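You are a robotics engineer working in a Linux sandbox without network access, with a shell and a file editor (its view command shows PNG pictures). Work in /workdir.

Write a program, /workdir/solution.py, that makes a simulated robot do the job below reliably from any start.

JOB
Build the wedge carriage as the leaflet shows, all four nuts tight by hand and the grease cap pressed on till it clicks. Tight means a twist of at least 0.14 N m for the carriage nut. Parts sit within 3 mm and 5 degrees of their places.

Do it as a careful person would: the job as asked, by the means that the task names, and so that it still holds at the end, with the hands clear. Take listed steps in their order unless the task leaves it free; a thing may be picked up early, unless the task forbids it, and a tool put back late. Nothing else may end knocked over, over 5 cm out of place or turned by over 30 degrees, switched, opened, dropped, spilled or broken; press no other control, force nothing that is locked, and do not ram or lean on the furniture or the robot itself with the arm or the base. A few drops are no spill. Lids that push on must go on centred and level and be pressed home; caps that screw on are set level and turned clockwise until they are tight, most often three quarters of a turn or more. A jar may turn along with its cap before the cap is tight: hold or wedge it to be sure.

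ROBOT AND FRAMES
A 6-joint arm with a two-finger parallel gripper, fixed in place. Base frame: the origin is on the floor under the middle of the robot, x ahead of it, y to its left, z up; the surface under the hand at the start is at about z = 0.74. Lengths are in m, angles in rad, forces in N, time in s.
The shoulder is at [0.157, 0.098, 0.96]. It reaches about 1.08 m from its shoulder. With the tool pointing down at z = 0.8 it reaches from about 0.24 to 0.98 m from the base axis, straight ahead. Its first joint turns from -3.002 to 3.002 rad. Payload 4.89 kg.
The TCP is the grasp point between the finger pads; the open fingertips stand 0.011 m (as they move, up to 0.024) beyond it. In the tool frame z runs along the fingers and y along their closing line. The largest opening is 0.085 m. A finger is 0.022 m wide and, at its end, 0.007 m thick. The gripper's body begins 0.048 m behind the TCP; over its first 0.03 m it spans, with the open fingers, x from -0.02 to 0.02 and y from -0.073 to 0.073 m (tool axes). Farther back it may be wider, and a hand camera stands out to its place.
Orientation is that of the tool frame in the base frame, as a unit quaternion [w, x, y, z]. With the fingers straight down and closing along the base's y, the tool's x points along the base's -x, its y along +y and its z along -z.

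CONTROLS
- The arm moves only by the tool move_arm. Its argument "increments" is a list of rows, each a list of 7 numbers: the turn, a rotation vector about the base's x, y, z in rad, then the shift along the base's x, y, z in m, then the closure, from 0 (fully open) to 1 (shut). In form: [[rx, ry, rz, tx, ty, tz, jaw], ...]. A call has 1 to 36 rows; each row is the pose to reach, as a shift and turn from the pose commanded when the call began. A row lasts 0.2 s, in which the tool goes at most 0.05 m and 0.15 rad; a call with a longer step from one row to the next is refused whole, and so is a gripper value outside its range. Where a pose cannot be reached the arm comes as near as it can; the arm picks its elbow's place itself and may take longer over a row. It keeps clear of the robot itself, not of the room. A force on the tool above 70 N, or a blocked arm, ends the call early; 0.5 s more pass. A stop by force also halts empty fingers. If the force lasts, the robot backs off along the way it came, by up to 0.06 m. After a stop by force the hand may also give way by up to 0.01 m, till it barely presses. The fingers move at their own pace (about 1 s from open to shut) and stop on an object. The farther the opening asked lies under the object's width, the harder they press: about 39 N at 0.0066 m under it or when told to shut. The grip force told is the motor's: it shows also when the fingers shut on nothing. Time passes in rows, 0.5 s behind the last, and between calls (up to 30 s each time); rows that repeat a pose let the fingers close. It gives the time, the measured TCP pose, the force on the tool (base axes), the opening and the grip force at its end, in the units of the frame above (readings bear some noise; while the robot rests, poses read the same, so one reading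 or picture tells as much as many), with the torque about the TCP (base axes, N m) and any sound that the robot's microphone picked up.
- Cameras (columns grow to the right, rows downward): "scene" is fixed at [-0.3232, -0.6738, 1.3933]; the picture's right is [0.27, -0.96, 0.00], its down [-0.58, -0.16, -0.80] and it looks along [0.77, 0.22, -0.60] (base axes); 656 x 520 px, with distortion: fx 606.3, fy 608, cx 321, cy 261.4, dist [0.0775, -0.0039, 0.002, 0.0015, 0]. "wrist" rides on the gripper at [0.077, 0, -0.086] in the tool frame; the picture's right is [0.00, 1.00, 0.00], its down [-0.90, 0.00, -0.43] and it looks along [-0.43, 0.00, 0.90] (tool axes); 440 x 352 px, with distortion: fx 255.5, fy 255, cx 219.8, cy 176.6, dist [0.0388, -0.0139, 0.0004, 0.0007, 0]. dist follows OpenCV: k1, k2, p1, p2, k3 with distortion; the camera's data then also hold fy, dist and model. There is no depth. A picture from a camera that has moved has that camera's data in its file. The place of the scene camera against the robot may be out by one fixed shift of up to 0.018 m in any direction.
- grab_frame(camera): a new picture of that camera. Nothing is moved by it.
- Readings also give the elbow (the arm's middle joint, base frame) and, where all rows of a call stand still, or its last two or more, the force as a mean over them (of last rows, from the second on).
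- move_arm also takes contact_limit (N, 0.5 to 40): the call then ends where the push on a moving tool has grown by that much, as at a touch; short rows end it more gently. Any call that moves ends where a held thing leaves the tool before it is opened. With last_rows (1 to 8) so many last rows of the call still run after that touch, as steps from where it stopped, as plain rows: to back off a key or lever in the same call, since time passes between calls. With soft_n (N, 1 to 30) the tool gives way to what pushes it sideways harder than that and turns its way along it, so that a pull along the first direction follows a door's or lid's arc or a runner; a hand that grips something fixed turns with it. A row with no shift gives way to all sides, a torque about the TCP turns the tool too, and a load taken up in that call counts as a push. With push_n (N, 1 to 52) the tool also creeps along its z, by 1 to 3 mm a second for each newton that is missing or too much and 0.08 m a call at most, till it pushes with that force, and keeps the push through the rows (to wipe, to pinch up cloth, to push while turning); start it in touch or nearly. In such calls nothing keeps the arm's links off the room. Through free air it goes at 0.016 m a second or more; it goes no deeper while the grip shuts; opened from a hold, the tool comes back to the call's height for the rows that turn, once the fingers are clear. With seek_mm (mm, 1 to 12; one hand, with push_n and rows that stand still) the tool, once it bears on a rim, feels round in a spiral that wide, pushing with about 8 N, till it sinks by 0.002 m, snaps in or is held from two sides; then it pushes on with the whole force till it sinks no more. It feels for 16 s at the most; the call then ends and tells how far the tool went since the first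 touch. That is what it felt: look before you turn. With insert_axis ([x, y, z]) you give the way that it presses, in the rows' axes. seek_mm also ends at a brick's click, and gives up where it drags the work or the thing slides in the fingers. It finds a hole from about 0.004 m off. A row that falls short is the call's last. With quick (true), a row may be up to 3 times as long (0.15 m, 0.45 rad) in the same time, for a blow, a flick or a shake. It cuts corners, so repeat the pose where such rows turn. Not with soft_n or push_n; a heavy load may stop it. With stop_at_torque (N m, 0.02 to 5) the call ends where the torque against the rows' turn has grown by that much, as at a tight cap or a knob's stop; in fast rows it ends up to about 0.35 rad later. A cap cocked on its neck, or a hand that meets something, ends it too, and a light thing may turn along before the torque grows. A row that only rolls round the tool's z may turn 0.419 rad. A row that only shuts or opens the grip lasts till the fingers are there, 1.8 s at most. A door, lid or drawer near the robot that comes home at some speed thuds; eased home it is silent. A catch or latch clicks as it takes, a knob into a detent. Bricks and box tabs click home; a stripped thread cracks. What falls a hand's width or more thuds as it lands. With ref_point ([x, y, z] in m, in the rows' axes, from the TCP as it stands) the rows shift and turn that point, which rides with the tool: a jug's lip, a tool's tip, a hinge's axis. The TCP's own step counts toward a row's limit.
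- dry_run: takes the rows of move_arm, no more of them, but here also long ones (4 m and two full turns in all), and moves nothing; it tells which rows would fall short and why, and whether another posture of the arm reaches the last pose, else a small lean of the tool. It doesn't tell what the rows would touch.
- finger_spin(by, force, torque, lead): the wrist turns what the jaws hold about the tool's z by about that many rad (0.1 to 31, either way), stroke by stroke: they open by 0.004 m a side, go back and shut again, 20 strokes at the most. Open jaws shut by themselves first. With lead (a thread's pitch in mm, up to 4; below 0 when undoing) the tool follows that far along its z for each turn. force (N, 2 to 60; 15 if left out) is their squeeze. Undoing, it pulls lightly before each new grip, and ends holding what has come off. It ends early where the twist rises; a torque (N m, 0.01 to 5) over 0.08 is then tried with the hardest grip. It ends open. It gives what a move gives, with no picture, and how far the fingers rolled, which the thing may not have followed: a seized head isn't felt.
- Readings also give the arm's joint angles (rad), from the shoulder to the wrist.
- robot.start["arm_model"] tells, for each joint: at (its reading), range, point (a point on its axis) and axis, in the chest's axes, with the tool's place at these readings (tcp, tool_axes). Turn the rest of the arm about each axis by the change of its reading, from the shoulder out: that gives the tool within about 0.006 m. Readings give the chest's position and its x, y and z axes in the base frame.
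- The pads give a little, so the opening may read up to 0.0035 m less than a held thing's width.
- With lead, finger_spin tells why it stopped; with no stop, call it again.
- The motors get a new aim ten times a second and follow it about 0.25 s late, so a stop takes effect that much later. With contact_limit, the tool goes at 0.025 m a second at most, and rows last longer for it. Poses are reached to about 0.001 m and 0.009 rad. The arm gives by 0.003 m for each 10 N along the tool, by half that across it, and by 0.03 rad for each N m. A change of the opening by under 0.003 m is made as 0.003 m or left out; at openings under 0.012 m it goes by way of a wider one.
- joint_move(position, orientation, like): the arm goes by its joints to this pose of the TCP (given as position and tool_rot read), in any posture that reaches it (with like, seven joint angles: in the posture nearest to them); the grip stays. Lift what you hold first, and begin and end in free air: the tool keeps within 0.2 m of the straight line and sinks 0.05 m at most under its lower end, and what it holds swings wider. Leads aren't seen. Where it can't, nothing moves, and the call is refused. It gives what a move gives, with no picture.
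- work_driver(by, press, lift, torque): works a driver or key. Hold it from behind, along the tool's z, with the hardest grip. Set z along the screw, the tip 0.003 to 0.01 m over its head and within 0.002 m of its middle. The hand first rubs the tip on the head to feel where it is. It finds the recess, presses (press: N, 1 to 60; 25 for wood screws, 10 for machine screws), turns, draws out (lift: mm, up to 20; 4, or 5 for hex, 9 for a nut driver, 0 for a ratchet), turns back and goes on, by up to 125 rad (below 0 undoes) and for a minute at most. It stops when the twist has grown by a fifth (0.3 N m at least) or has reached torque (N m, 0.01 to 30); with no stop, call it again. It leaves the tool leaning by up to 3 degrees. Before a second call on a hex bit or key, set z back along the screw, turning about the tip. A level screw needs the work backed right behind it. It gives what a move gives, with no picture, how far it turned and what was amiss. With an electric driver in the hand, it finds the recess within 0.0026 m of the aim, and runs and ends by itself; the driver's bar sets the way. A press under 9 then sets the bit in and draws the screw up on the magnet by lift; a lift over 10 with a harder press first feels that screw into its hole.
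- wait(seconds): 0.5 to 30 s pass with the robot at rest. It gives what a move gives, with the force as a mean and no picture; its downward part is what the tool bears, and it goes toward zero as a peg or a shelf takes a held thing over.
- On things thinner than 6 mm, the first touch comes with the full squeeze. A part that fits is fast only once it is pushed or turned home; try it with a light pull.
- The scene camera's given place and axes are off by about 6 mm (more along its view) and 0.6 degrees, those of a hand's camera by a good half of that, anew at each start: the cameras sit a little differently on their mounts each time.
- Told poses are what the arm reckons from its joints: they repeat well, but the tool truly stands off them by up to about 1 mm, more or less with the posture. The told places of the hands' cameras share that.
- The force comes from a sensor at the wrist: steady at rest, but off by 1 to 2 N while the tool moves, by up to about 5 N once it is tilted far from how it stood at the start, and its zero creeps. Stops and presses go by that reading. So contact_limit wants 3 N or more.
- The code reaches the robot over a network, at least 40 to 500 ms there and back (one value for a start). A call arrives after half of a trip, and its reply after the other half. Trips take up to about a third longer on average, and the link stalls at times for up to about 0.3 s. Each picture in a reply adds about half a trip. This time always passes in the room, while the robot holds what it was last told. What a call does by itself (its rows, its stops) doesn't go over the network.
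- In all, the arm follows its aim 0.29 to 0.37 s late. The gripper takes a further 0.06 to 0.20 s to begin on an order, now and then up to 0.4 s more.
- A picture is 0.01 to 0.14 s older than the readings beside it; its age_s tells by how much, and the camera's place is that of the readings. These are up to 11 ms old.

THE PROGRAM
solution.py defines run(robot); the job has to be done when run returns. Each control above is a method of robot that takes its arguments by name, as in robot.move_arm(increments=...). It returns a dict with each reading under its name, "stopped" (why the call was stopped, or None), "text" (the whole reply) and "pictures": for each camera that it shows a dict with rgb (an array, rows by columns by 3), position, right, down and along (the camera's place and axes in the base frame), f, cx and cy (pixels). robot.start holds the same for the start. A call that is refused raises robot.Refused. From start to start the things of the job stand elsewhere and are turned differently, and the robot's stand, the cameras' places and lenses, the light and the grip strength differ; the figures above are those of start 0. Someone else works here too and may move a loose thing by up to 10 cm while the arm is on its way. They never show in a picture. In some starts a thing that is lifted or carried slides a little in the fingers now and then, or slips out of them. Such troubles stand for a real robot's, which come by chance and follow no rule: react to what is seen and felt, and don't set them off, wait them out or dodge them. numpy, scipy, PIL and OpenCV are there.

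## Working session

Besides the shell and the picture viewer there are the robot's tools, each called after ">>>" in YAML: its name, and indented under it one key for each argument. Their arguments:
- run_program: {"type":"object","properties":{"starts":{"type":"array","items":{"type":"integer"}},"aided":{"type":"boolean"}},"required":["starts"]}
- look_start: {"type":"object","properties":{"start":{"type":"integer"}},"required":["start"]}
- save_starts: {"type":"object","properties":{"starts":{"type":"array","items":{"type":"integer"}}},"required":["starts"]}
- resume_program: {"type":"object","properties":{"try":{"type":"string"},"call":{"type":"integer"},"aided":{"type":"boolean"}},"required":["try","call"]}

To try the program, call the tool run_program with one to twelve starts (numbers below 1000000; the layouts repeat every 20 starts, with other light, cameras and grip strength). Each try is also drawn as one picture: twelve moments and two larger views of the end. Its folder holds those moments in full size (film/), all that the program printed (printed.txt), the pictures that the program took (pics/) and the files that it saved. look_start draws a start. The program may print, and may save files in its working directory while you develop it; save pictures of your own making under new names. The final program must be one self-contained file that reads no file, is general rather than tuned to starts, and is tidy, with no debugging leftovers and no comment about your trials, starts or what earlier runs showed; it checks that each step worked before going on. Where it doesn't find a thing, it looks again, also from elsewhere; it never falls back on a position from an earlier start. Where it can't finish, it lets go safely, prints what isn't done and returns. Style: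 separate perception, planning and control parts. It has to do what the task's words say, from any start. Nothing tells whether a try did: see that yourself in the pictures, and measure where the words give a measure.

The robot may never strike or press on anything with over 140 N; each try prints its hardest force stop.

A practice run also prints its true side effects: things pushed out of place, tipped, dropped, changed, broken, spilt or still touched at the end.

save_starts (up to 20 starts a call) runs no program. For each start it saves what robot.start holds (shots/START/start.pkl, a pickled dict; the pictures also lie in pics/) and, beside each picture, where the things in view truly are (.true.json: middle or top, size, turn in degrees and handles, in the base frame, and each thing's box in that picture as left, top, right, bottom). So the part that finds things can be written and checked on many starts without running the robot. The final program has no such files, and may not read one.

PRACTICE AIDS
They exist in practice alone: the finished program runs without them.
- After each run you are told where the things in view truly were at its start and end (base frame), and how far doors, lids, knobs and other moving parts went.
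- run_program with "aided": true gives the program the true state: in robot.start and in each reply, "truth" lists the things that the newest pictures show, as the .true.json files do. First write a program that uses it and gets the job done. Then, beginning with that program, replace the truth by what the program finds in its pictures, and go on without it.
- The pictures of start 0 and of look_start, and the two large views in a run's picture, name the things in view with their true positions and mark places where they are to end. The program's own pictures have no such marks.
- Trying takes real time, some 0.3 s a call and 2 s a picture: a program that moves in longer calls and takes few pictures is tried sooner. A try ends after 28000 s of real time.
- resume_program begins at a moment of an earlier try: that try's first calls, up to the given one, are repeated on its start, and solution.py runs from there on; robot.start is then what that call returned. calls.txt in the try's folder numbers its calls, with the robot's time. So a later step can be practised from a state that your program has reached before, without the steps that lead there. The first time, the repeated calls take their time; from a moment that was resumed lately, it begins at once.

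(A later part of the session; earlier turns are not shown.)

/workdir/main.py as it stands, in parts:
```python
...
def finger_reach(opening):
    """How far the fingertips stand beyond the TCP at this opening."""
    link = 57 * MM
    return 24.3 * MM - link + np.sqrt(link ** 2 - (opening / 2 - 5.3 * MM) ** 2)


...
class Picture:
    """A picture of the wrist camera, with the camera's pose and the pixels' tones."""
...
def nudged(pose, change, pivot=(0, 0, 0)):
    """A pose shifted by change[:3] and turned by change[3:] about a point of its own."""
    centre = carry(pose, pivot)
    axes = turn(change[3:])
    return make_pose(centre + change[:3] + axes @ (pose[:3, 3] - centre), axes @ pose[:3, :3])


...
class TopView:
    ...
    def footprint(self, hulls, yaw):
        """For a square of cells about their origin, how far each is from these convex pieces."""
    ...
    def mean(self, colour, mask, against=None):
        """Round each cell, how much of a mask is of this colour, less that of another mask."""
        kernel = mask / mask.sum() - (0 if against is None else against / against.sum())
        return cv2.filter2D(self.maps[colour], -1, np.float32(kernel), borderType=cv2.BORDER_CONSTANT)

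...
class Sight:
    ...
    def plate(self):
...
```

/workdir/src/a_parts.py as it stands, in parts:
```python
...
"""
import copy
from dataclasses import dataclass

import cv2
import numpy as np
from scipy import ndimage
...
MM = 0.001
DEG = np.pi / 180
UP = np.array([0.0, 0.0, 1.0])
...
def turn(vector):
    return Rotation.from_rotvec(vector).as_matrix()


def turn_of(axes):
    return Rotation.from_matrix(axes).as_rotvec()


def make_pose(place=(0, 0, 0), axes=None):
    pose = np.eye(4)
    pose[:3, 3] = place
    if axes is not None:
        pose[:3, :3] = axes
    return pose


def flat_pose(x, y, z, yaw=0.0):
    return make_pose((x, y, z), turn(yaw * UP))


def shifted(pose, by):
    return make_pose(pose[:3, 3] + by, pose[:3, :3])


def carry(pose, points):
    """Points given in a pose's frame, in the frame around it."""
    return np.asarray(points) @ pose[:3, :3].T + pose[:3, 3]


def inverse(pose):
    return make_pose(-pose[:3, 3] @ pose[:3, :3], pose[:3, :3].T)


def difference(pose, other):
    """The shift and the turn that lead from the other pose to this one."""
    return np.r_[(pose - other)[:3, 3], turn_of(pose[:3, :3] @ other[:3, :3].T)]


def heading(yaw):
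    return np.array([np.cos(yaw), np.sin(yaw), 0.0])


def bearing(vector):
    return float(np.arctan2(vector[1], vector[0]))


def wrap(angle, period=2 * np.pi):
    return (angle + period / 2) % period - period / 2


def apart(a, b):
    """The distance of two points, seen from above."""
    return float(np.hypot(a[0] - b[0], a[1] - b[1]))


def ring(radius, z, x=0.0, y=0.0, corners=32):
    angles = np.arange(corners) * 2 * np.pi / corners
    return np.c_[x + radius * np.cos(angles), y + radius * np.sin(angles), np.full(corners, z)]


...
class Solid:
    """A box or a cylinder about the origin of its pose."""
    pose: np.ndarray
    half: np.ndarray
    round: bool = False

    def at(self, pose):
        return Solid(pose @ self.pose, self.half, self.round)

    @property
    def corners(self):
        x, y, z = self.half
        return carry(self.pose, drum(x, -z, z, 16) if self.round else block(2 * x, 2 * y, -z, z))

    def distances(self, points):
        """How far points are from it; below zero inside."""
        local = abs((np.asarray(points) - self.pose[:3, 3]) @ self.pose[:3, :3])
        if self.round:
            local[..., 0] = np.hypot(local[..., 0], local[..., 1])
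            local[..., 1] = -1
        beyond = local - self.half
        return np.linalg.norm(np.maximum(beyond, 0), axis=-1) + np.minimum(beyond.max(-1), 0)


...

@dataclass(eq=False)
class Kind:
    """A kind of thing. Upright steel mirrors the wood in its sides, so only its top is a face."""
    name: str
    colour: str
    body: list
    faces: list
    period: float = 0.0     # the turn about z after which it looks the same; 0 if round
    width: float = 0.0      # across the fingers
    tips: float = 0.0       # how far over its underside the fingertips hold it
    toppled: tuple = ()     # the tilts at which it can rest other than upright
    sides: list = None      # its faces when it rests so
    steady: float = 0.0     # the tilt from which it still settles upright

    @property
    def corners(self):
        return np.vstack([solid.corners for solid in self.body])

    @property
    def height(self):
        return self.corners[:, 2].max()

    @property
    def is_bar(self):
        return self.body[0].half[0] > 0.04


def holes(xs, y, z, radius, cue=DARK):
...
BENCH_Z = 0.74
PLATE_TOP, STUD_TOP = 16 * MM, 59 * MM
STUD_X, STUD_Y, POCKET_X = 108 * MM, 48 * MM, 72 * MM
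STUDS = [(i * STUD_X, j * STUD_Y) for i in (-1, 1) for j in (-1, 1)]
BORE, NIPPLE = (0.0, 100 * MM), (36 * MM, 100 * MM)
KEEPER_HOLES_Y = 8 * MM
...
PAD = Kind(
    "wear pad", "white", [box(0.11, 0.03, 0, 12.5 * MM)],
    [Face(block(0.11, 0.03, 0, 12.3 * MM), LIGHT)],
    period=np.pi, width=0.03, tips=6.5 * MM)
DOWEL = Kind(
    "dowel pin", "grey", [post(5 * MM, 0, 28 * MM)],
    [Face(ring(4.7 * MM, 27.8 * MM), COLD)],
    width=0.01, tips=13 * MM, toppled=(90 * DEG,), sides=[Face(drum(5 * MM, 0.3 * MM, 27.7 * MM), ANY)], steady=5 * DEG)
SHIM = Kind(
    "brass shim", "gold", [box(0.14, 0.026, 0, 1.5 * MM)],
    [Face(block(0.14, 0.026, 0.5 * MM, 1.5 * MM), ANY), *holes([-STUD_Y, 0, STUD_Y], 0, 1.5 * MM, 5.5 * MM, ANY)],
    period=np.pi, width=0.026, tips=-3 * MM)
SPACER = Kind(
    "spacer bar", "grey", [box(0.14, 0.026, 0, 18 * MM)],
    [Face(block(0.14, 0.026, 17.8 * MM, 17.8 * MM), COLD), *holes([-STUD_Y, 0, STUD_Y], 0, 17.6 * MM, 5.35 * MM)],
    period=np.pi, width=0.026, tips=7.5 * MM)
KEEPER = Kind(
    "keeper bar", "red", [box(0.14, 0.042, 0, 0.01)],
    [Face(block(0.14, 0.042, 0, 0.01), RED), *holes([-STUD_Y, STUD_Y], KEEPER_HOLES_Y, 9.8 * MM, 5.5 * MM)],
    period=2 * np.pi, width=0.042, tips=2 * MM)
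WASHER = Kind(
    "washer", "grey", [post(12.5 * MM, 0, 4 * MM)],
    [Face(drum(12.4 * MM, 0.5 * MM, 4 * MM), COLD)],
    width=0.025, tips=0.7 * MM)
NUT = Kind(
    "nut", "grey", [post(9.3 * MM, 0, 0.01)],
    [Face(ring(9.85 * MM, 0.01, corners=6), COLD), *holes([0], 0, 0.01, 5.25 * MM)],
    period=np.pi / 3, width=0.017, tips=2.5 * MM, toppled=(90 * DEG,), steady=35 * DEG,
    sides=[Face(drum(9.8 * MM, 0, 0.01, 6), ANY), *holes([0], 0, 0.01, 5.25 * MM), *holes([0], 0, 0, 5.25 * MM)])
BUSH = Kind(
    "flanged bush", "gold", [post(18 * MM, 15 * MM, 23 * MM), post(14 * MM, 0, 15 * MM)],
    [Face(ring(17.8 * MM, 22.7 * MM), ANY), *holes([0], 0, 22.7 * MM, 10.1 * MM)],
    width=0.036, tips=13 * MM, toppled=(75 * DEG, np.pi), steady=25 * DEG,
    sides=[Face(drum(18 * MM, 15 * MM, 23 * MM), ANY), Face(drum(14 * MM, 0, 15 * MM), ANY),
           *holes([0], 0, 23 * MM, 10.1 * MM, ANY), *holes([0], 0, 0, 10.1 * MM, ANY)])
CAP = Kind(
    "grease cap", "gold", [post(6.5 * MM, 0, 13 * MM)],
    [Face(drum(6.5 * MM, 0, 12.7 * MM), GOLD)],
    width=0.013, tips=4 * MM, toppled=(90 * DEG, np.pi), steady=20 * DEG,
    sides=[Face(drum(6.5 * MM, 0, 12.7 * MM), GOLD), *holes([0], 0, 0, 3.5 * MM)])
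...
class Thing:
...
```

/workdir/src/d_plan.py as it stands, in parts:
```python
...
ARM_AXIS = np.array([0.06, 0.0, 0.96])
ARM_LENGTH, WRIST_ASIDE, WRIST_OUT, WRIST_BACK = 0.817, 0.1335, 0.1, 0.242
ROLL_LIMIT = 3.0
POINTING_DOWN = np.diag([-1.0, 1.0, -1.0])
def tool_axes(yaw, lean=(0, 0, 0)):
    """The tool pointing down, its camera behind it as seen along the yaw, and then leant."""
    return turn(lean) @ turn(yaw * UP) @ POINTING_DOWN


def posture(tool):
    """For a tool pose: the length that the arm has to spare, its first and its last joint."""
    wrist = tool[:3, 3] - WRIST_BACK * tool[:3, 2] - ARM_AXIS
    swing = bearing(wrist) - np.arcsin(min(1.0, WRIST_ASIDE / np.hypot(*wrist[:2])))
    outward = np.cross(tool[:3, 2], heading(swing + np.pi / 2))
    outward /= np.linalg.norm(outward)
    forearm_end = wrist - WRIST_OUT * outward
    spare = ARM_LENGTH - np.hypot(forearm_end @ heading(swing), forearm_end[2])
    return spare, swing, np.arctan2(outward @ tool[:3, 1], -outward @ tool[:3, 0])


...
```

```bash
cd /workdir && python - <<'E'
s=open('src/a_parts.py').read()
s=s.replace('''import copy
from dataclasses import dataclass
''','''import copy
import functools
import itertools
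from dataclasses import dataclass
''')
s=s.replace('''    tips: float = 0.0       # how far over its underside the fingertips hold it
''','''    tips: float = 0.0       # how far over its underside the fingertips hold it
    straddle: float = 0.0   # the opening with which the fingertips press on its top
''')
s=s.replace("period=np.pi, width=0.026, tips=-3 * MM)","period=np.pi, width=0.026, tips=-3 * MM, straddle=0.025)")
s=s.replace("width=0.025, tips=0.7 * MM)","width=0.025, tips=0.7 * MM, straddle=0.015)")
s=s.replace("width=0.036, tips=13 * MM, toppled","width=0.036, tips=13 * MM, straddle=0.021, toppled")
s=s.replace('''    @property
    def corners(self):
        return np.vstack([solid.corners for solid in self.body])

    @property
    def height''','''    @functools.cached_property
    def corners(self):
        return np.vstack([solid.corners for solid in self.body])

    @property
    def height''')
s=s.replace('''    @property
    def solids(self):
        return [solid.at(self.pose) for solid in self.kind.body]
''','''    @property
    def solids(self):
        return [solid.at(self.pose) for solid in self.kind.body]

    @property
    def corners(self):
        return carry(self.pose, self.kind.corners)

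    def at(self, pose):
        return Thing(self.kind, pose @ self.pose, self.worth)
''')
a=s.index('@dataclass(eq=False)\nclass Slot')
s=s[:a]+'''@dataclass(eq=False)
class Slot:
    """A part's place on the plate. Heights are those of the part's underside over the bench."""
    kind: Kind
    pose: np.ndarray
    mouth: float            # the height at which it begins to go in or on
    short: float = 0.0      # the last bit, which it is dropped, pressed or screwed

    @property
    def seat(self):
        return self.pose[2, 3]


SIDES = (-1, 1)
SLOTS = [
    *[Slot(PAD, flat_pose(side * POCKET_X, 0, 11 * MM, np.pi / 2), PLATE_TOP) for side in SIDES],
    *[Slot(DOWEL, flat_pose(side * STUD_X, 0, 3.6 * MM), PLATE_TOP, 4.5 * MM) for side in SIDES],
    *[Slot(SHIM, flat_pose(side * STUD_X, 0, PLATE_TOP, np.pi / 2), STUD_TOP, 12 * MM) for side in SIDES],
    *[Slot(SPACER, flat_pose(side * STUD_X, 0, 17.5 * MM, np.pi / 2), STUD_TOP) for side in SIDES],
    *[Slot(KEEPER, flat_pose(side * (STUD_X - KEEPER_HOLES_Y), 0, 35.5 * MM, -side * np.pi / 2), STUD_TOP)
      for side in SIDES],
    *[Slot(WASHER, flat_pose(*at, 45.5 * MM), STUD_TOP) for at in STUDS],
    *[Slot(NUT, flat_pose(*at, 49.5 * MM), STUD_TOP, 9.5 * MM) for at in STUDS],
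    Slot(BUSH, flat_pose(*BORE, 0.8 * MM), PLATE_TOP, 9.2 * MM),
    Slot(CAP, flat_pose(*NIPPLE, 19.4 * MM), 28 * MM, 1.8 * MM)]
PUSH_FITS = (DOWEL, BUSH, CAP)
'''
open('src/a_parts.py','w').write(s)

s=open('src/d_plan.py').read()
s=s[:s.index('def posture')].replace('ROLL_LIMIT = 3.0','ROLL_LIMIT = 2.97\nFULL_OPENING = 0.085\nTRAVEL_Z = BENCH_Z + STUD_TOP + 13 * MM')+'''def pitched(yaw, pitch):
    """The tool with its fingers tipped forward about their closing line."""
    return tool_axes(yaw, -pitch * heading(yaw + np.pi / 2))


def outward(place):
    return bearing(np.asarray(place)[:3] - ARM_AXIS)


def polar(distance, direction, z):
    return np.r_[(ARM_AXIS + distance * heading(direction))[:2], z]


# ---- what the arm can reach, and what it would touch ----------------------------------

@dataclass
class Posture:
    spare: float            # the length that the arm has left
    swing: float            # its first joint
    roll: float             # its last joint
    joints: np.ndarray      # points within the wrist's joints and the forearm


def posture(tool):
    wrist = tool[:3, 3] - WRIST_BACK * tool[:3, 2] - ARM_AXIS
    swing = bearing(wrist) - np.arcsin(min(1.0, WRIST_ASIDE / np.hypot(*wrist[:2])))
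    aside = heading(swing + np.pi / 2)
    out = np.cross(tool[:3, 2], aside)
    out /= np.linalg.norm(out)
    bend = wrist - WRIST_OUT * out
    forearm = bend - WRIST_ASIDE * aside
    return Posture(ARM_LENGTH - np.linalg.norm(forearm), swing, np.arctan2(out @ tool[:3, 1], -out @ tool[:3, 0]),
                   ARM_AXIS + np.array([wrist, bend, forearm, 0.85 * forearm, 0.7 * forearm]))


def reachable(tool):
    arm = posture(tool)
    return arm.spare > 0.012 and abs(arm.roll) < ROLL_LIMIT and apart(tool[:3, 3], ARM_AXIS) > 0.25


@functools.lru_cache(maxsize=None)
def hand_spheres(opening):
    """Rows of (x, y, z, radius) in the tool's frame: the fingers' skin, links, body and camera."""
    tip, half = finger_reach(opening), opening / 2
    skin = [(x * MM, side * (half + share * np.interp(back, (0, 16, 40), (7, 15, 18)) * MM), tip - back * MM, 0)
            for back in (0, 4, 9, 16, 24, 32, 40) for x in (-11, -5.5, 0, 5.5, 11)
            for share in (0, 0.5, 1) for side in SIDES if back == 0 or share == 1 or abs(x) == 11]
    links = [(0, side * y, z, 0.02) for side in SIDES
             for y, z in ((half + 0.004, tip - 0.052), (half / 2 + 0.03, -0.048), (0.053, -0.064), (0.015, -0.066))]
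    body = [(0, 0, -0.1, 0.04), (0, 0, -0.145, 0.045), (0, 0, -0.19, 0.05), (0.082, 0, -0.098, 0.028),
            (0.05, 0, -0.11, 0.025)]
    return np.array(skin + links + body)


def skin_of(thing):
    """Points on a part, close enough to each other to tell what it would touch."""
    corners = thing.corners
    if not thing.kind.is_bar:
        return corners[::2]
    return np.vstack([corners[i] + (corners[j] - corners[i]) * np.linspace(0, 1, 15)[:, None]
                      for i, j in ((0, 1), (3, 2), (4, 5), (7, 6))])


class Obstacles:
    def __init__(self, solids):
        self.solids = solids
        self.tops = np.array([solid.corners[:, 2].max() for solid in solids])

    def gap(self, points, radii=0.0):
        """How near spheres come to the obstacles that reach up to them."""
        lowest = (points[:, 2] - radii).min() - 0.5 * MM
        middle = points.mean(0)
        span = (np.linalg.norm(points - middle, axis=1) + radii).max() + 0.03
        return min([(solid.distances(points) - radii).min() for solid, top in zip(self.solids, self.tops)
                    if top > lowest and np.linalg.norm(solid.pose[:3, 3] - middle) < span + solid.half.sum()],
                   default=1.0)

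    def room(self, tool, opening, held=None):
        """How near the arm, and what it holds, come to them; below zero if it can't get there."""
        if not reachable(tool):
            return -1.0
        spheres = hand_spheres(round(opening, 4))
        skin, rest = spheres[spheres[:, 3] == 0], spheres[spheres[:, 3] > 0]
        gaps = [self.gap(carry(tool, skin[:, :3])),
                self.gap(np.vstack([carry(tool, rest[:, :3]), posture(tool).joints]), np.r_[rest[:, 3], [0.062] * 5])]
        return min(gaps + [self.gap(skin_of(held.at(tool)))] * (held is not None)) if held else min(gaps)


# ---- ways through the air -------------------------------------------------------------

def lean_and_yaw(tool):
    """The inverse of tool_axes, with the yaw counted on as the last joint has it."""
    axis = np.cross(-UP, tool[:3, 2])
    lean = axis * np.arctan2(np.linalg.norm(axis), -tool[2, 2]) / (np.linalg.norm(axis) + 1e-12)
    arm = posture(tool)
    return lean, arm.swing - arm.roll + wrap(bearing(-turn(-lean) @ tool[:3, 0]) - arm.swing + arm.roll)


def path(start, end, stride=0.045):
    """Poses from one to the other: round the arm's axis, and never through the last joint's stop."""
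    def numbers(tool):
        lean, yaw = lean_and_yaw(tool)
        return np.r_[apart(tool[:3, 3], ARM_AXIS), outward(tool[:3, 3]), tool[2, 3], lean, yaw]

    first, change = numbers(start), numbers(end) - numbers(start)
    length = np.linalg.norm(change[:3] * (1, max(first[0], first[0] + change[0]), 1))
    turning = np.linalg.norm(change[3:6]) + abs(change[6])
    count = int(max(length / stride, turning / 0.14)) + 1
    steps = (first + change * (k + 1) / count for k in range(count))
    return [make_pose(polar(*n[:3]), tool_axes(n[6], n[3:6])) for n in steps]


def raised(tool, opening, held=None, level=TRAVEL_Z):
    """The same pose, high enough for the fingers and what they hold to be over this level."""
    points = np.vstack([hand_spheres(round(opening, 4))[:, :3]] + ([held.corners] if held else []))
    return shifted(tool, UP * max(0.0, level - carry(tool, points)[:, 2].min()))


def route(start, goal, opening, obstacles, held=None):
    """Up, across and down: the lowest and straightest way that is clear."""
    def drawn_in(tool, by):
        distance = apart(tool[:3, 3], ARM_AXIS)
        return make_pose(polar(max(distance - by, min(distance, 0.45)), outward(tool[:3, 3]), tool[2, 3]), tool[:3, :3])

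    ways = []
    for lift, pull in ((0, 0), (0, 0.06), (0.06, 0.06), (0.03, 0.15), (0.12, 0.15), (0.22, 0.3)):
        over_start, over_goal = (raised(tool, opening, held, TRAVEL_Z + lift) for tool in (start, goal))
        stops = [over_start, drawn_in(over_start, pull), drawn_in(over_goal, pull), over_goal]
        across = [pose for leg in zip(stops, stops[1:]) for pose in path(*leg)]
        room = min(obstacles.room(pose, opening, held) for pose in across)
        ways.append((room, path(start, over_start, 0.03) + across + path(over_goal, goal, 0.03)))
        if room > 0.01:
            break
    return max(ways, key=lambda way: way[0])[1]


# ---- where to look from ---------------------------------------------------------------

def view_of(target, turned, distance, obstacles):
    """A pose that shows a point from about this side and distance, or None."""
    direction = outward(target)
    for back, lean, extra in itertools.product((0, 0.04), (0, 0.2, 0.4, 0.6), (0, 0.4, -0.4)):
        axes = tool_axes(direction + turned + extra, -lean * heading(direction + np.pi / 2))
        tool = make_pose(target - (distance + back) * axes[:, 2], axes)
        if obstacles.room(tool, FULL_OPENING) > 0.012:
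            return tool
    return None


def views_of(target, turns, distance, obstacles):
    views = (view_of(target, turned, distance, obstacles) for turned in turns)
    return [view for view in views if view is not None]


def sweep(distance, direction, spread, z, turned):
    """Poses along an arc round the arm's axis."""
    count = int(2 * abs(spread) * distance / 0.12) + 2
    return [make_pose(polar(distance, angle, z), tool_axes(angle + turned))
            for angle in direction + np.linspace(-spread, spread, count)]


def calibration_views(plate):
    """Views of the plate that differ in height, turn and lean."""
    middle = carry(plate.pose, (0, 0.02, PLATE_TOP))
    views = []
    for height, turned, pitch, roll, aside in (
            (0.17, -1.4, 0, 0, 0), (0.09, -1.4, 0, 0, 0.06), (0.09, 0, 0, 0, -0.06), (0.15, 0, 0, 0.5, 0),
            (0.15, 0, 0.45, 0, 0), (0.15, 0, 0, -0.5, 0), (0.15, 0, -0.3, 0, 0), (0.17, 0, 0, 0, 0),
            (0.09, 0, 0, 0, 0.06), (0.09, 1.4, 0, 0, -0.06), (0.17, 1.4, 0, 0, 0), (0.17, 2.6, 0, 0, 0)):
        yaw = outward(middle) + turned
        left = heading(yaw + np.pi / 2)
        axes = tool_axes(yaw, roll * heading(yaw) - pitch * left)
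        views.append(make_pose(middle - height * axes[:, 2] + aside * left, axes))
    return views


# ---- how to take a part, and where to leave it ----------------------------------------

@dataclass
class Grasp:
    tool: np.ndarray
    width: float
    opening: float          # on the way down
    merit: float


def grasp_of(point, yaw, width, obstacles, pitch=0.0, aside=0.0, depth=4 * MM):
    """The grasp that has a point of the part this deep on the pads, or None if there is no room."""
    axes = pitched(yaw, pitch)
    tool = make_pose(point - axes @ (aside, 0, finger_reach(width) - depth), axes)
    if obstacles.room(tool, width) < 1.2 * MM:
        return None
    room, play = max((min(obstacles.room(tool, width + 2 * play), play, 6 * MM), play) for play in (7 * MM, 4 * MM, 2.5 * MM))
    if room < 1.2 * MM:
        return None
    return Grasp(tool, width, width + 2 * play, room - 0.5 * MM * abs(posture(tool).roll))


def square_grasp(thing, slot, layout):
    """The best grasp from straight above that lets the part be put in its slot, or None."""
    kind, obstacles = thing.kind, Obstacles(layout.solids(thing))
    if not thing.upright:
        return None
    step = np.pi if kind.is_bar else np.pi / 3 if kind is NUT else np.pi / 12
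    grasps = []
    for yaw in bearing(thing.pose[:, 0]) + np.arange(0, 2 * np.pi - 1e-6, step):
        for along in (0, -0.008, 0.008, -0.02, 0.02) if kind.is_bar else (0,):
            grasp = grasp_of(carry(thing.pose, (along, 0, kind.tips + 4 * MM)), yaw, kind.width, obstacles)
            if grasp:
                grasp.merit -= 0.3 * abs(along)
                grasps.append(grasp)
    return next((grasp for grasp in sorted(grasps, key=lambda grasp: -grasp.merit)
                 if fitting(slot, thing.at(inverse(grasp.tool)), layout) is not None), None)


def roomiest(tools, opening, short, layout):
    obstacles = Obstacles(layout.solids())
    rated = [(min(obstacles.room(shifted(tool, short * UP), opening), 8 * MM) - MM * abs(posture(tool).roll), tool)
             for tool in tools]
    merit, tool = max(rated, key=lambda item: item[0])
    return tool if merit > -0.1 else None


def fitting(slot, held, layout):
    """The tool's pose that has the held part on its seat, or None."""
    step = slot.kind.period if slot.kind.is_bar else np.pi / 2
    across = 0.0 if slot.kind.is_bar else bearing(inverse(held.pose)[:, 0])
    tools = [layout.plate.pose @ slot.pose @ flat_pose(0, 0, 0, yaw - across) @ inverse(held.pose)
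             for yaw in np.arange(0, 2 * np.pi - 1e-6, step)]
    return roomiest(tools, slot.kind.width + 8 * MM, slot.short, layout)


def pressing(slot, layout):
    """The tool's pose that has the fingertips on the seated part."""
    kind, seat = slot.kind, layout.plate.pose @ slot.pose
    place = carry(seat, (0, 0, kind.height + finger_reach(kind.straddle)))
    tools = [make_pose(place, tool_axes(bearing(seat[:, 0]) + k * np.pi / 2)) for k in range(4)]
    return roomiest(tools, kind.straddle, MM, layout)


def free_spots(layout, near, without, radius):
    """Bare places on the bench within easy reach, the handiest first."""
    view = layout.bench
    points = view.points[::3, ::3]
    wood = view.mean("wood", view.footprint([ring(radius + 0.015, 0)], 0) == 0)[::3, ::3]
    distance = np.linalg.norm((points - ARM_AXIS)[..., :2], axis=-1)
    points = points[(wood > 0.75) & (distance > 0.42) & (distance < 0.82)]
    free = np.min([solid.distances(points + 5 * MM * UP) for solid in layout.solids(without)[1:]], 0)
    merit = np.minimum(free, radius + 0.05) - 0.08 * np.linalg.norm(points - near, axis=1)
    spots = []
    for index in np.argsort(-merit):
        if len(spots) < 8 and 0.02 < free[index] < 0.2 and all(apart(points[index], spot) > 0.04 for spot in spots):
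            spots.append(np.r_[points[index, :2], BENCH_Z])
    return spots


def setting_down(held, width, pitch, spots, obstacles):
    """The tool's pose, with this pitch, that has the held part touch the bench at a free spot; or None."""
    for spot in spots:
        rated = []
        for yaw in outward(spot) + np.arange(-150, 151, 30) * DEG:
            thing = held.at(make_pose(axes=pitched(yaw, pitch)))
            tool = make_pose(spot - np.r_[thing.middle[:2], thing.corners[:, 2].min()], pitched(yaw, pitch))
            room = min(obstacles.room(shifted(tool, 0.6 * MM * UP), opening, held) for opening in (width, width + 0.012))
            rated.append((min(room, 0.02) - MM * abs(posture(tool).roll), room, tool))
        _, room, tool = max(rated, key=lambda item: item[0])
        if room > 0.008:
            return tool
    return None


def closing_lines(thing):
    """(yaw of the tool, width, points to hold) for the ways in which a part can be pinched."""
    kind, axis = thing.kind, thing.pose[:3, 2]
    heights = {DOWEL: (14, 9, 19), BUSH: (19,)}.get(kind, (kind.height / 2 / MM,))
    points = [carry(thing.pose, (0, 0, height * MM)) for height in heights]
    corners = 19.6 * MM if kind is NUT else kind.width
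    if abs(axis[2]) < 0.9:
        lines = [(bearing(axis), corners, points), (bearing(axis) + np.pi / 2, kind.height, [thing.middle])]
    else:
        count = 1 if kind.is_bar else 12
        lines = [(bearing(thing.pose[:, 0]) + k * np.pi / count, corners if k % 4 else kind.width, points[::2])
                 for k in range(count)]
    return [(yaw + half, width, points) for yaw, width, points in lines for half in (0, np.pi)]


def regrasp(thing, layout):
    """(grasp, pose for setting down) that leave a part upright and handy, or else closer to that; or None."""
    kind, obstacles = thing.kind, Obstacles(layout.solids(thing))
    spots = free_spots(layout, thing.middle, thing, 0.07 if kind.is_bar else 0.02)
    pitches = np.arange(-60, 61, 10) * DEG
    options = []
    for (yaw, width, points), pitch in itertools.product(closing_lines(thing), pitches):
        axis = thing.pose[:3, 2] @ pitched(yaw, pitch)
        ends = []
        for end in np.arange(-60, 61, 5) * DEG:
            rise = pitched(0, end)[2] @ axis
            tilt = np.arccos(np.clip(abs(rise) if kind in (DOWEL, NUT) else rise, -1, 1))
            if tilt < (DEG if thing.upright else kind.steady + DEG):
                ends.append((1 - 0.002 * tilt / max(kind.steady, DEG) - 0.002 * abs(end), end))
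            elif thing.pose[2, 2] < -0.9 and abs(rise) < 0.4:
                ends.append((0.5 - 0.002 * abs(end), end))
            elif abs(end - pitch) < DEG:
                ends.append((0.0, end))
        for point, aside, depth in itertools.product(points, (0, -0.004, 0.004, -0.0075, 0.0075), (0.003, 0.005, 0.009)):
            grip = min(depth, 0.011 - abs(aside), 0.005) - 0.002 * abs(pitch)
            options += [(gain + grip, (point, yaw, width), (pitch, aside, depth), end) for gain, end in ends]

    best, grasps, landings = None, {}, {}
    for promise, line, hold, end in sorted(options, key=lambda option: -option[0]):
        if best and promise + 6 * MM < best[0]:
            break
        key = (*line[0], *line[1:], *hold)
        if key not in grasps:
            grasps[key] = grasp_of(*line, obstacles, *hold)
        grasp = grasps[key]
        if grasp and (not best or promise + grasp.merit > best[0]):
            held = thing.at(inverse(grasp.tool))
            if clears_bench(held, grasp.width, end):
                landing = setting_down(held, grasp.width, end, spots, obstacles)
                if landing is not None:
                    best = promise + grasp.merit, grasp, landing
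    return best and best[1:]


def clears_bench(held, width, pitch):
    """Whether the held part, not the hand, meets the bench first at this pitch."""
    up, spheres = pitched(0, pitch)[2], hand_spheres(round(width, 4))
    margins = np.where(spheres[:, 3] > 0, 9 * MM, 0.8 * MM)
    return (spheres[:, :3] @ up - spheres[:, 3] - margins).min() > (held.corners @ up).min()


def hooking(thing, layout):
    """(opening, start, end) for drawing a far bar nearer with the fingers behind it; or None."""
    obstacles, opening = Obstacles(layout.solids(thing)), 0.05
    away = thing.pose[:3, 1] * np.sign(thing.pose[:3, 1] @ heading(outward(thing.middle)))
    for stroke, lean, skew in itertools.product((0.11, 0.08, 0.05), np.arange(15, 56, 5) * DEG, (0, 0.15, -0.15, 0.3, -0.3)):
        for yaw, pitch in ((bearing(away) + skew, lean), (bearing(away) + skew + np.pi, -lean)):
            axes = pitched(yaw, pitch)
            tips = np.array([(x, side * (opening / 2 + y), finger_reach(opening))
                             for x in (-0.011, 0.011) for y in (0, 0.007) for side in SIDES]) @ axes.T
            behind = thing.kind.width / 2 + (thing.kind.height - 3 * MM) * np.tan(lean) + 5 * MM - (tips @ away).min()
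            start = make_pose(thing.pose[:3, 3] + behind * away + (3 * MM - tips[:, 2].min()) * UP, axes)
            if min(obstacles.room(start, opening), Obstacles(thing.solids).room(start, opening)) < 2 * MM:
                continue
            shifts = [-share * stroke * away for share in (0.25, 0.5, 0.75, 1)]
            if all(min(obstacles.gap(skin_of(thing) + shift + MM * UP), obstacles.room(shifted(start, shift), opening))
                   > 2 * MM for shift in shifts):
                return opening, start, shifted(start, shifts[-1])
    return None
'''
s=s.replace("        return min(gaps + [self.gap(skin_of(held.at(tool)))] * (held is not None)) if held else min(gaps)","        return min(gaps + ([self.gap(skin_of(held.at(tool)))] if held else []))")
s=s.replace("best, grasps, landings = None, {}, {}","best, grasps = None, {}")
open('src/d_plan.py','w').write(s)
E
cat > src/e_arm.py <<'E'


# ======================================================================================
# Control
# ======================================================================================

TOLD_MOUNT = make_pose((0.077, 0, -0.0855), Rotation.from_matrix(
    np.array([[0, 1, 0], [-0.9026, 0, -0.4304], [-0.4304, 0, 0.9026]]).T).as_matrix())


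class Setback(Exception):
    """A step didn't work."""


class Arm:
    """The robot's controls, in terms of poses."""

    def __init__(self, robot):
        self.robot = robot
        self.reading = robot.start
        self.opening = self.width
        self.mount = TOLD_MOUNT
        self.aim = self.pose
        self.held = None        # the part between the fingers, in the tool's frame

    @property
    def pose(self):
        w, x, y, z = self.reading["tool_rot"]
        return make_pose(self.reading["position"], Rotation.from_quat([x, y, z, w]).as_matrix())

    @property
    def width(self):
        return self.reading["width"]

    @property
    def force(self):
        return np.array(self.reading["contact_force"])

    def follow(self, poses, **options):
        """Goes through poses; tells why it was stopped, if it was."""
        closure = float(np.clip(1 - self.opening / FULL_OPENING, 0, 1))
        for first in range(0, len(poses), 36):
            some, start = poses[first:first + 36], self.aim
            rows = [[*turn_of(pose[:3, :3] @ start[:3, :3].T).tolist(), *(pose - start)[:3, 3].tolist(), closure]
                    for pose in some]
            self.reading = self.robot.move_arm(increments=rows, **options)
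            self._track(start, some)
            note("     move", len(rows), options, self.reading["stopped"], "F", self.force, "w", self.width, "off", np.round(difference(self.pose, some[-1]) * 1000, 1), extra_text(self.reading))  #dev
            if self.reading["stopped"]:
                break
        return self.reading["stopped"]

    def _track(self, start, poses):
        """Keeps up with the pose that the robot counts the next move from."""
        self.aim = poses[-1]
        if self.reading["stopped"]:
            self.aim = min(poses, key=lambda pose: np.linalg.norm((pose - self.pose)[:3, 3])).copy()
            self.aim[2, 3] = self.pose[2, 3]
        error = difference(self.pose, self.aim)
        astray = np.linalg.norm(error[:2]) > 3 * MM or np.linalg.norm(error[3:]) > 0.03
        if "is now the measured one" in self.reading["text"] or self.reading["stopped"] and astray:
            self.aim = self.pose
        elif np.linalg.norm(self.force) < 8 and apart(start[:3, 3], self.aim[:3, 3]) > 0.01:
            self.aim = nudged(self.aim, 0.3 * error)

    def go(self, pose, stride=0.045, **options):
        return self.follow(path(self.aim, pose, stride), **options)

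    def feel(self, pose, force=5):
        """Moves slowly till it is there or touches something; tells whether it did."""
        return self.go(pose, 3 * MM, contact_limit=force) is not None

    def push(self, force, **options):
        self.follow([self.aim] * (2 if options else 15), push_n=force, **options)

    def grip(self, opening):
        self.opening = opening
        self.follow([self.aim])

    def spin(self, torque, lead):
        """Screws on what is between the fingers; tells how far it went and whether it got tight."""
        self.reading = self.robot.finger_spin(by=31, torque=torque, lead=lead)
        self.aim, self.opening, self.held = self.pose, self.width, None
        note("     spin", self.reading["stopped"], self.reading["fingers rolled"], "w", self.width, "z", self.pose[2, 3], extra_text(self.reading))  #dev
        return "twist" in (self.reading["stopped"] or "")

    def look(self):
        shot = self.robot.grab_frame(camera="wrist")["pictures"]["wrist"]
        camera = Rotation.from_matrix(np.c_[shot["right"], shot["down"], shot["along"]]).as_matrix()
        tool = make_pose(self.reading["position"], camera @ TOLD_MOUNT[:3, :3].T)
        keep(shot, tool, self.mount, self.width)  #dev
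        return Picture(shot, tool, self.mount, self.width)
E
grep -n "spin\|twist" runs/01[124]_start0/printed.txt | cut -c1-700 | head
```

```text
runs/011_start0/printed.txt:9:spin p [0.5071, -0.272, 0.8225] F [-0.7, -0.6, 1.0] M [0.1, -0.09, 0.0] w 0.0272 0.1 err [ 0.23 -0.18 -2.42] [  5.7  -9.4 712. ] ['mean force: [-0.85, -0.39, 0.82]', 'stops so far: 1, the hardest at 107 N', 'fingers rolled: 14.992', 'strokes: 7']
runs/011_start0/printed.txt:12:spin p [0.5073, -0.2719, 0.8191] F [-0.6, 0.0, 1.5] M [0.0, -0.07, -0.01] w 0.026 0.0 err [ 0.43 -0.08 -5.82] [   18.2    -2.2 -1716. ] ['mean force: [-0.56, 0.07, 1.28]', 'stops so far: 1, the hardest at 107 N', 'fingers rolled: 14.992', 'strokes: 6']
runs/011_start0/printed.txt:14:spin p [0.5069, -0.2715, 0.8186] F [-0.8, -0.1, 0.1] M [0.02, -0.1, -0.01] w 0.0264 0.1 err [ 0.03  0.32 -6.32] [  10.3  -10.3 -879.9] ['mean force: [-0.92, 0.06, 0.15]', 'stops so far: 1, the hardest at 107 N', 'fingers rolled: 5.794', 'strokes: 4', 'stopped: the twist at the wrist rose to the torque asked for']
runs/011_start0/printed.txt:25:spin p [0.358, -0.4275, 0.8211] F [-0.9, -0.6, -0.3] M [0.09, -0.13, -0.01] w 0.0272 0.0 err [-0.19  0.99 -4.02] [   -2.7    -8.1 -2612.8] ['mean force: [-0.89, -0.29, -0.6]', 'stops so far: 1, the hardest at 107 N', 'fingers rolled: 18.326', 'strokes: 7']
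runs/011_start0/printed.txt:28:spin p [0.3581, -0.428, 0.8177] F [-1.3, 0.1, 0.4] M [-0.01, -0.16, 0.0] w 0.026 0.1 err [-0.09  0.49 -7.42] [  -15.2    11.3 -2610.9] ['mean force: [-0.98, -0.02, 0.15]', 'stops so far: 1, the hardest at 107 N', 'fingers rolled: 15.708', 'strokes: 6']
runs/011_start0/printed.txt:30:spin p [0.3583, -0.428, 0.8174] F [-0.5, -0.3, 1.2] M [0.04, -0.06, -0.02] w 0.0264 0.1 err [ 0.11  0.49 -7.72] [ -12.8    7.  -889.1] ['mean force: [-0.67, -0.19, 0.71]', 'stops so far: 1, the hardest at 107 N', 'fingers rolled: 2.199', 'strokes: 3', 'stopped: the twist at the wrist rose to the torque asked for']
runs/011_start0/printed.txt:40:spin p [0.4274, -0.4944, 0.8215] F [-1.3, -0.3, 0.0] M [0.07, -0.17, 0.0] w 0.026 0.1 err [-0.44  0.22 -3.81] [   -3.2    21.8 -2439.9] ['mean force: [-0.98, -0.06, -0.08]', 'stops so far: 1, the hardest at 107 N', 'fingers rolled: 18.151', 'strokes: 7']
runs/011_start0/printed.txt:43:spin p [0.4279, -0.4946, 0.8176] F [-0.7, 0.1, 0.8] M [-0.01, -0.08, -0.01] w 0.026 0.1 err [ 0.06  0.02 -7.71] [   10.9     1.6 -2433.6] ['mean force: [-0.66, 0.13, 0.52]', 'stops so far: 1, the hardest at 107 N', 'fingers rolled: 15.708', 'strokes: 6']
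runs/011_start0/printed.txt:45:spin p [0.4278, -0.4942, 0.8166] F [-1.0, 0.0, -0.8] M [0.01, -0.13, -0.02] w 0.0268 0.0 err [-0.04  0.42 -8.71] [  15.3   -3.7 -924.4] ['mean force: [-1.12, -0.15, -0.74]', 'stops so far: 1, the hardest at 107 N', 'fingers rolled: 2.199', 'strokes: 3', 'stopped: the twist at the wrist rose to the torque asked for']
```

```bash
cd /workdir && ls runs/013_start0 runs/013_start0/pics | head -30; du -sh runs; df -h /workdir | tail -1; head -20 runs/011_start0/calls.txt | cut -c1-200
```

```text
runs/013_start0:
calls.txt
film
film.png
log.pkl
pics
printed.txt
solution.py

runs/013_start0/pics:
095_wrist.json
095_wrist.png
115_wrist.json
115_wrist.png
1.3G	runs
/dev/vda        252G  2.7G   79G   4% /
1 2.0 s move_arm
2 2.1 s grab_frame
3 5.2 s move_arm
4 5.4 s grab_frame
5 6.9 s move_arm
6 7.0 s grab_frame
7 10.1 s move_arm
8 10.2 s grab_frame
9 11.9 s move_arm
10 12.1 s grab_frame
11 14.7 s move_arm
12 14.8 s grab_frame
13 16.7 s move_arm
14 17.0 s grab_frame
15 19.1 s move_arm
16 19.2 s grab_frame
17 20.7 s move_arm
18 20.9 s grab_frame
19 24.0 s move_arm
20 24.1 s grab_frame
```

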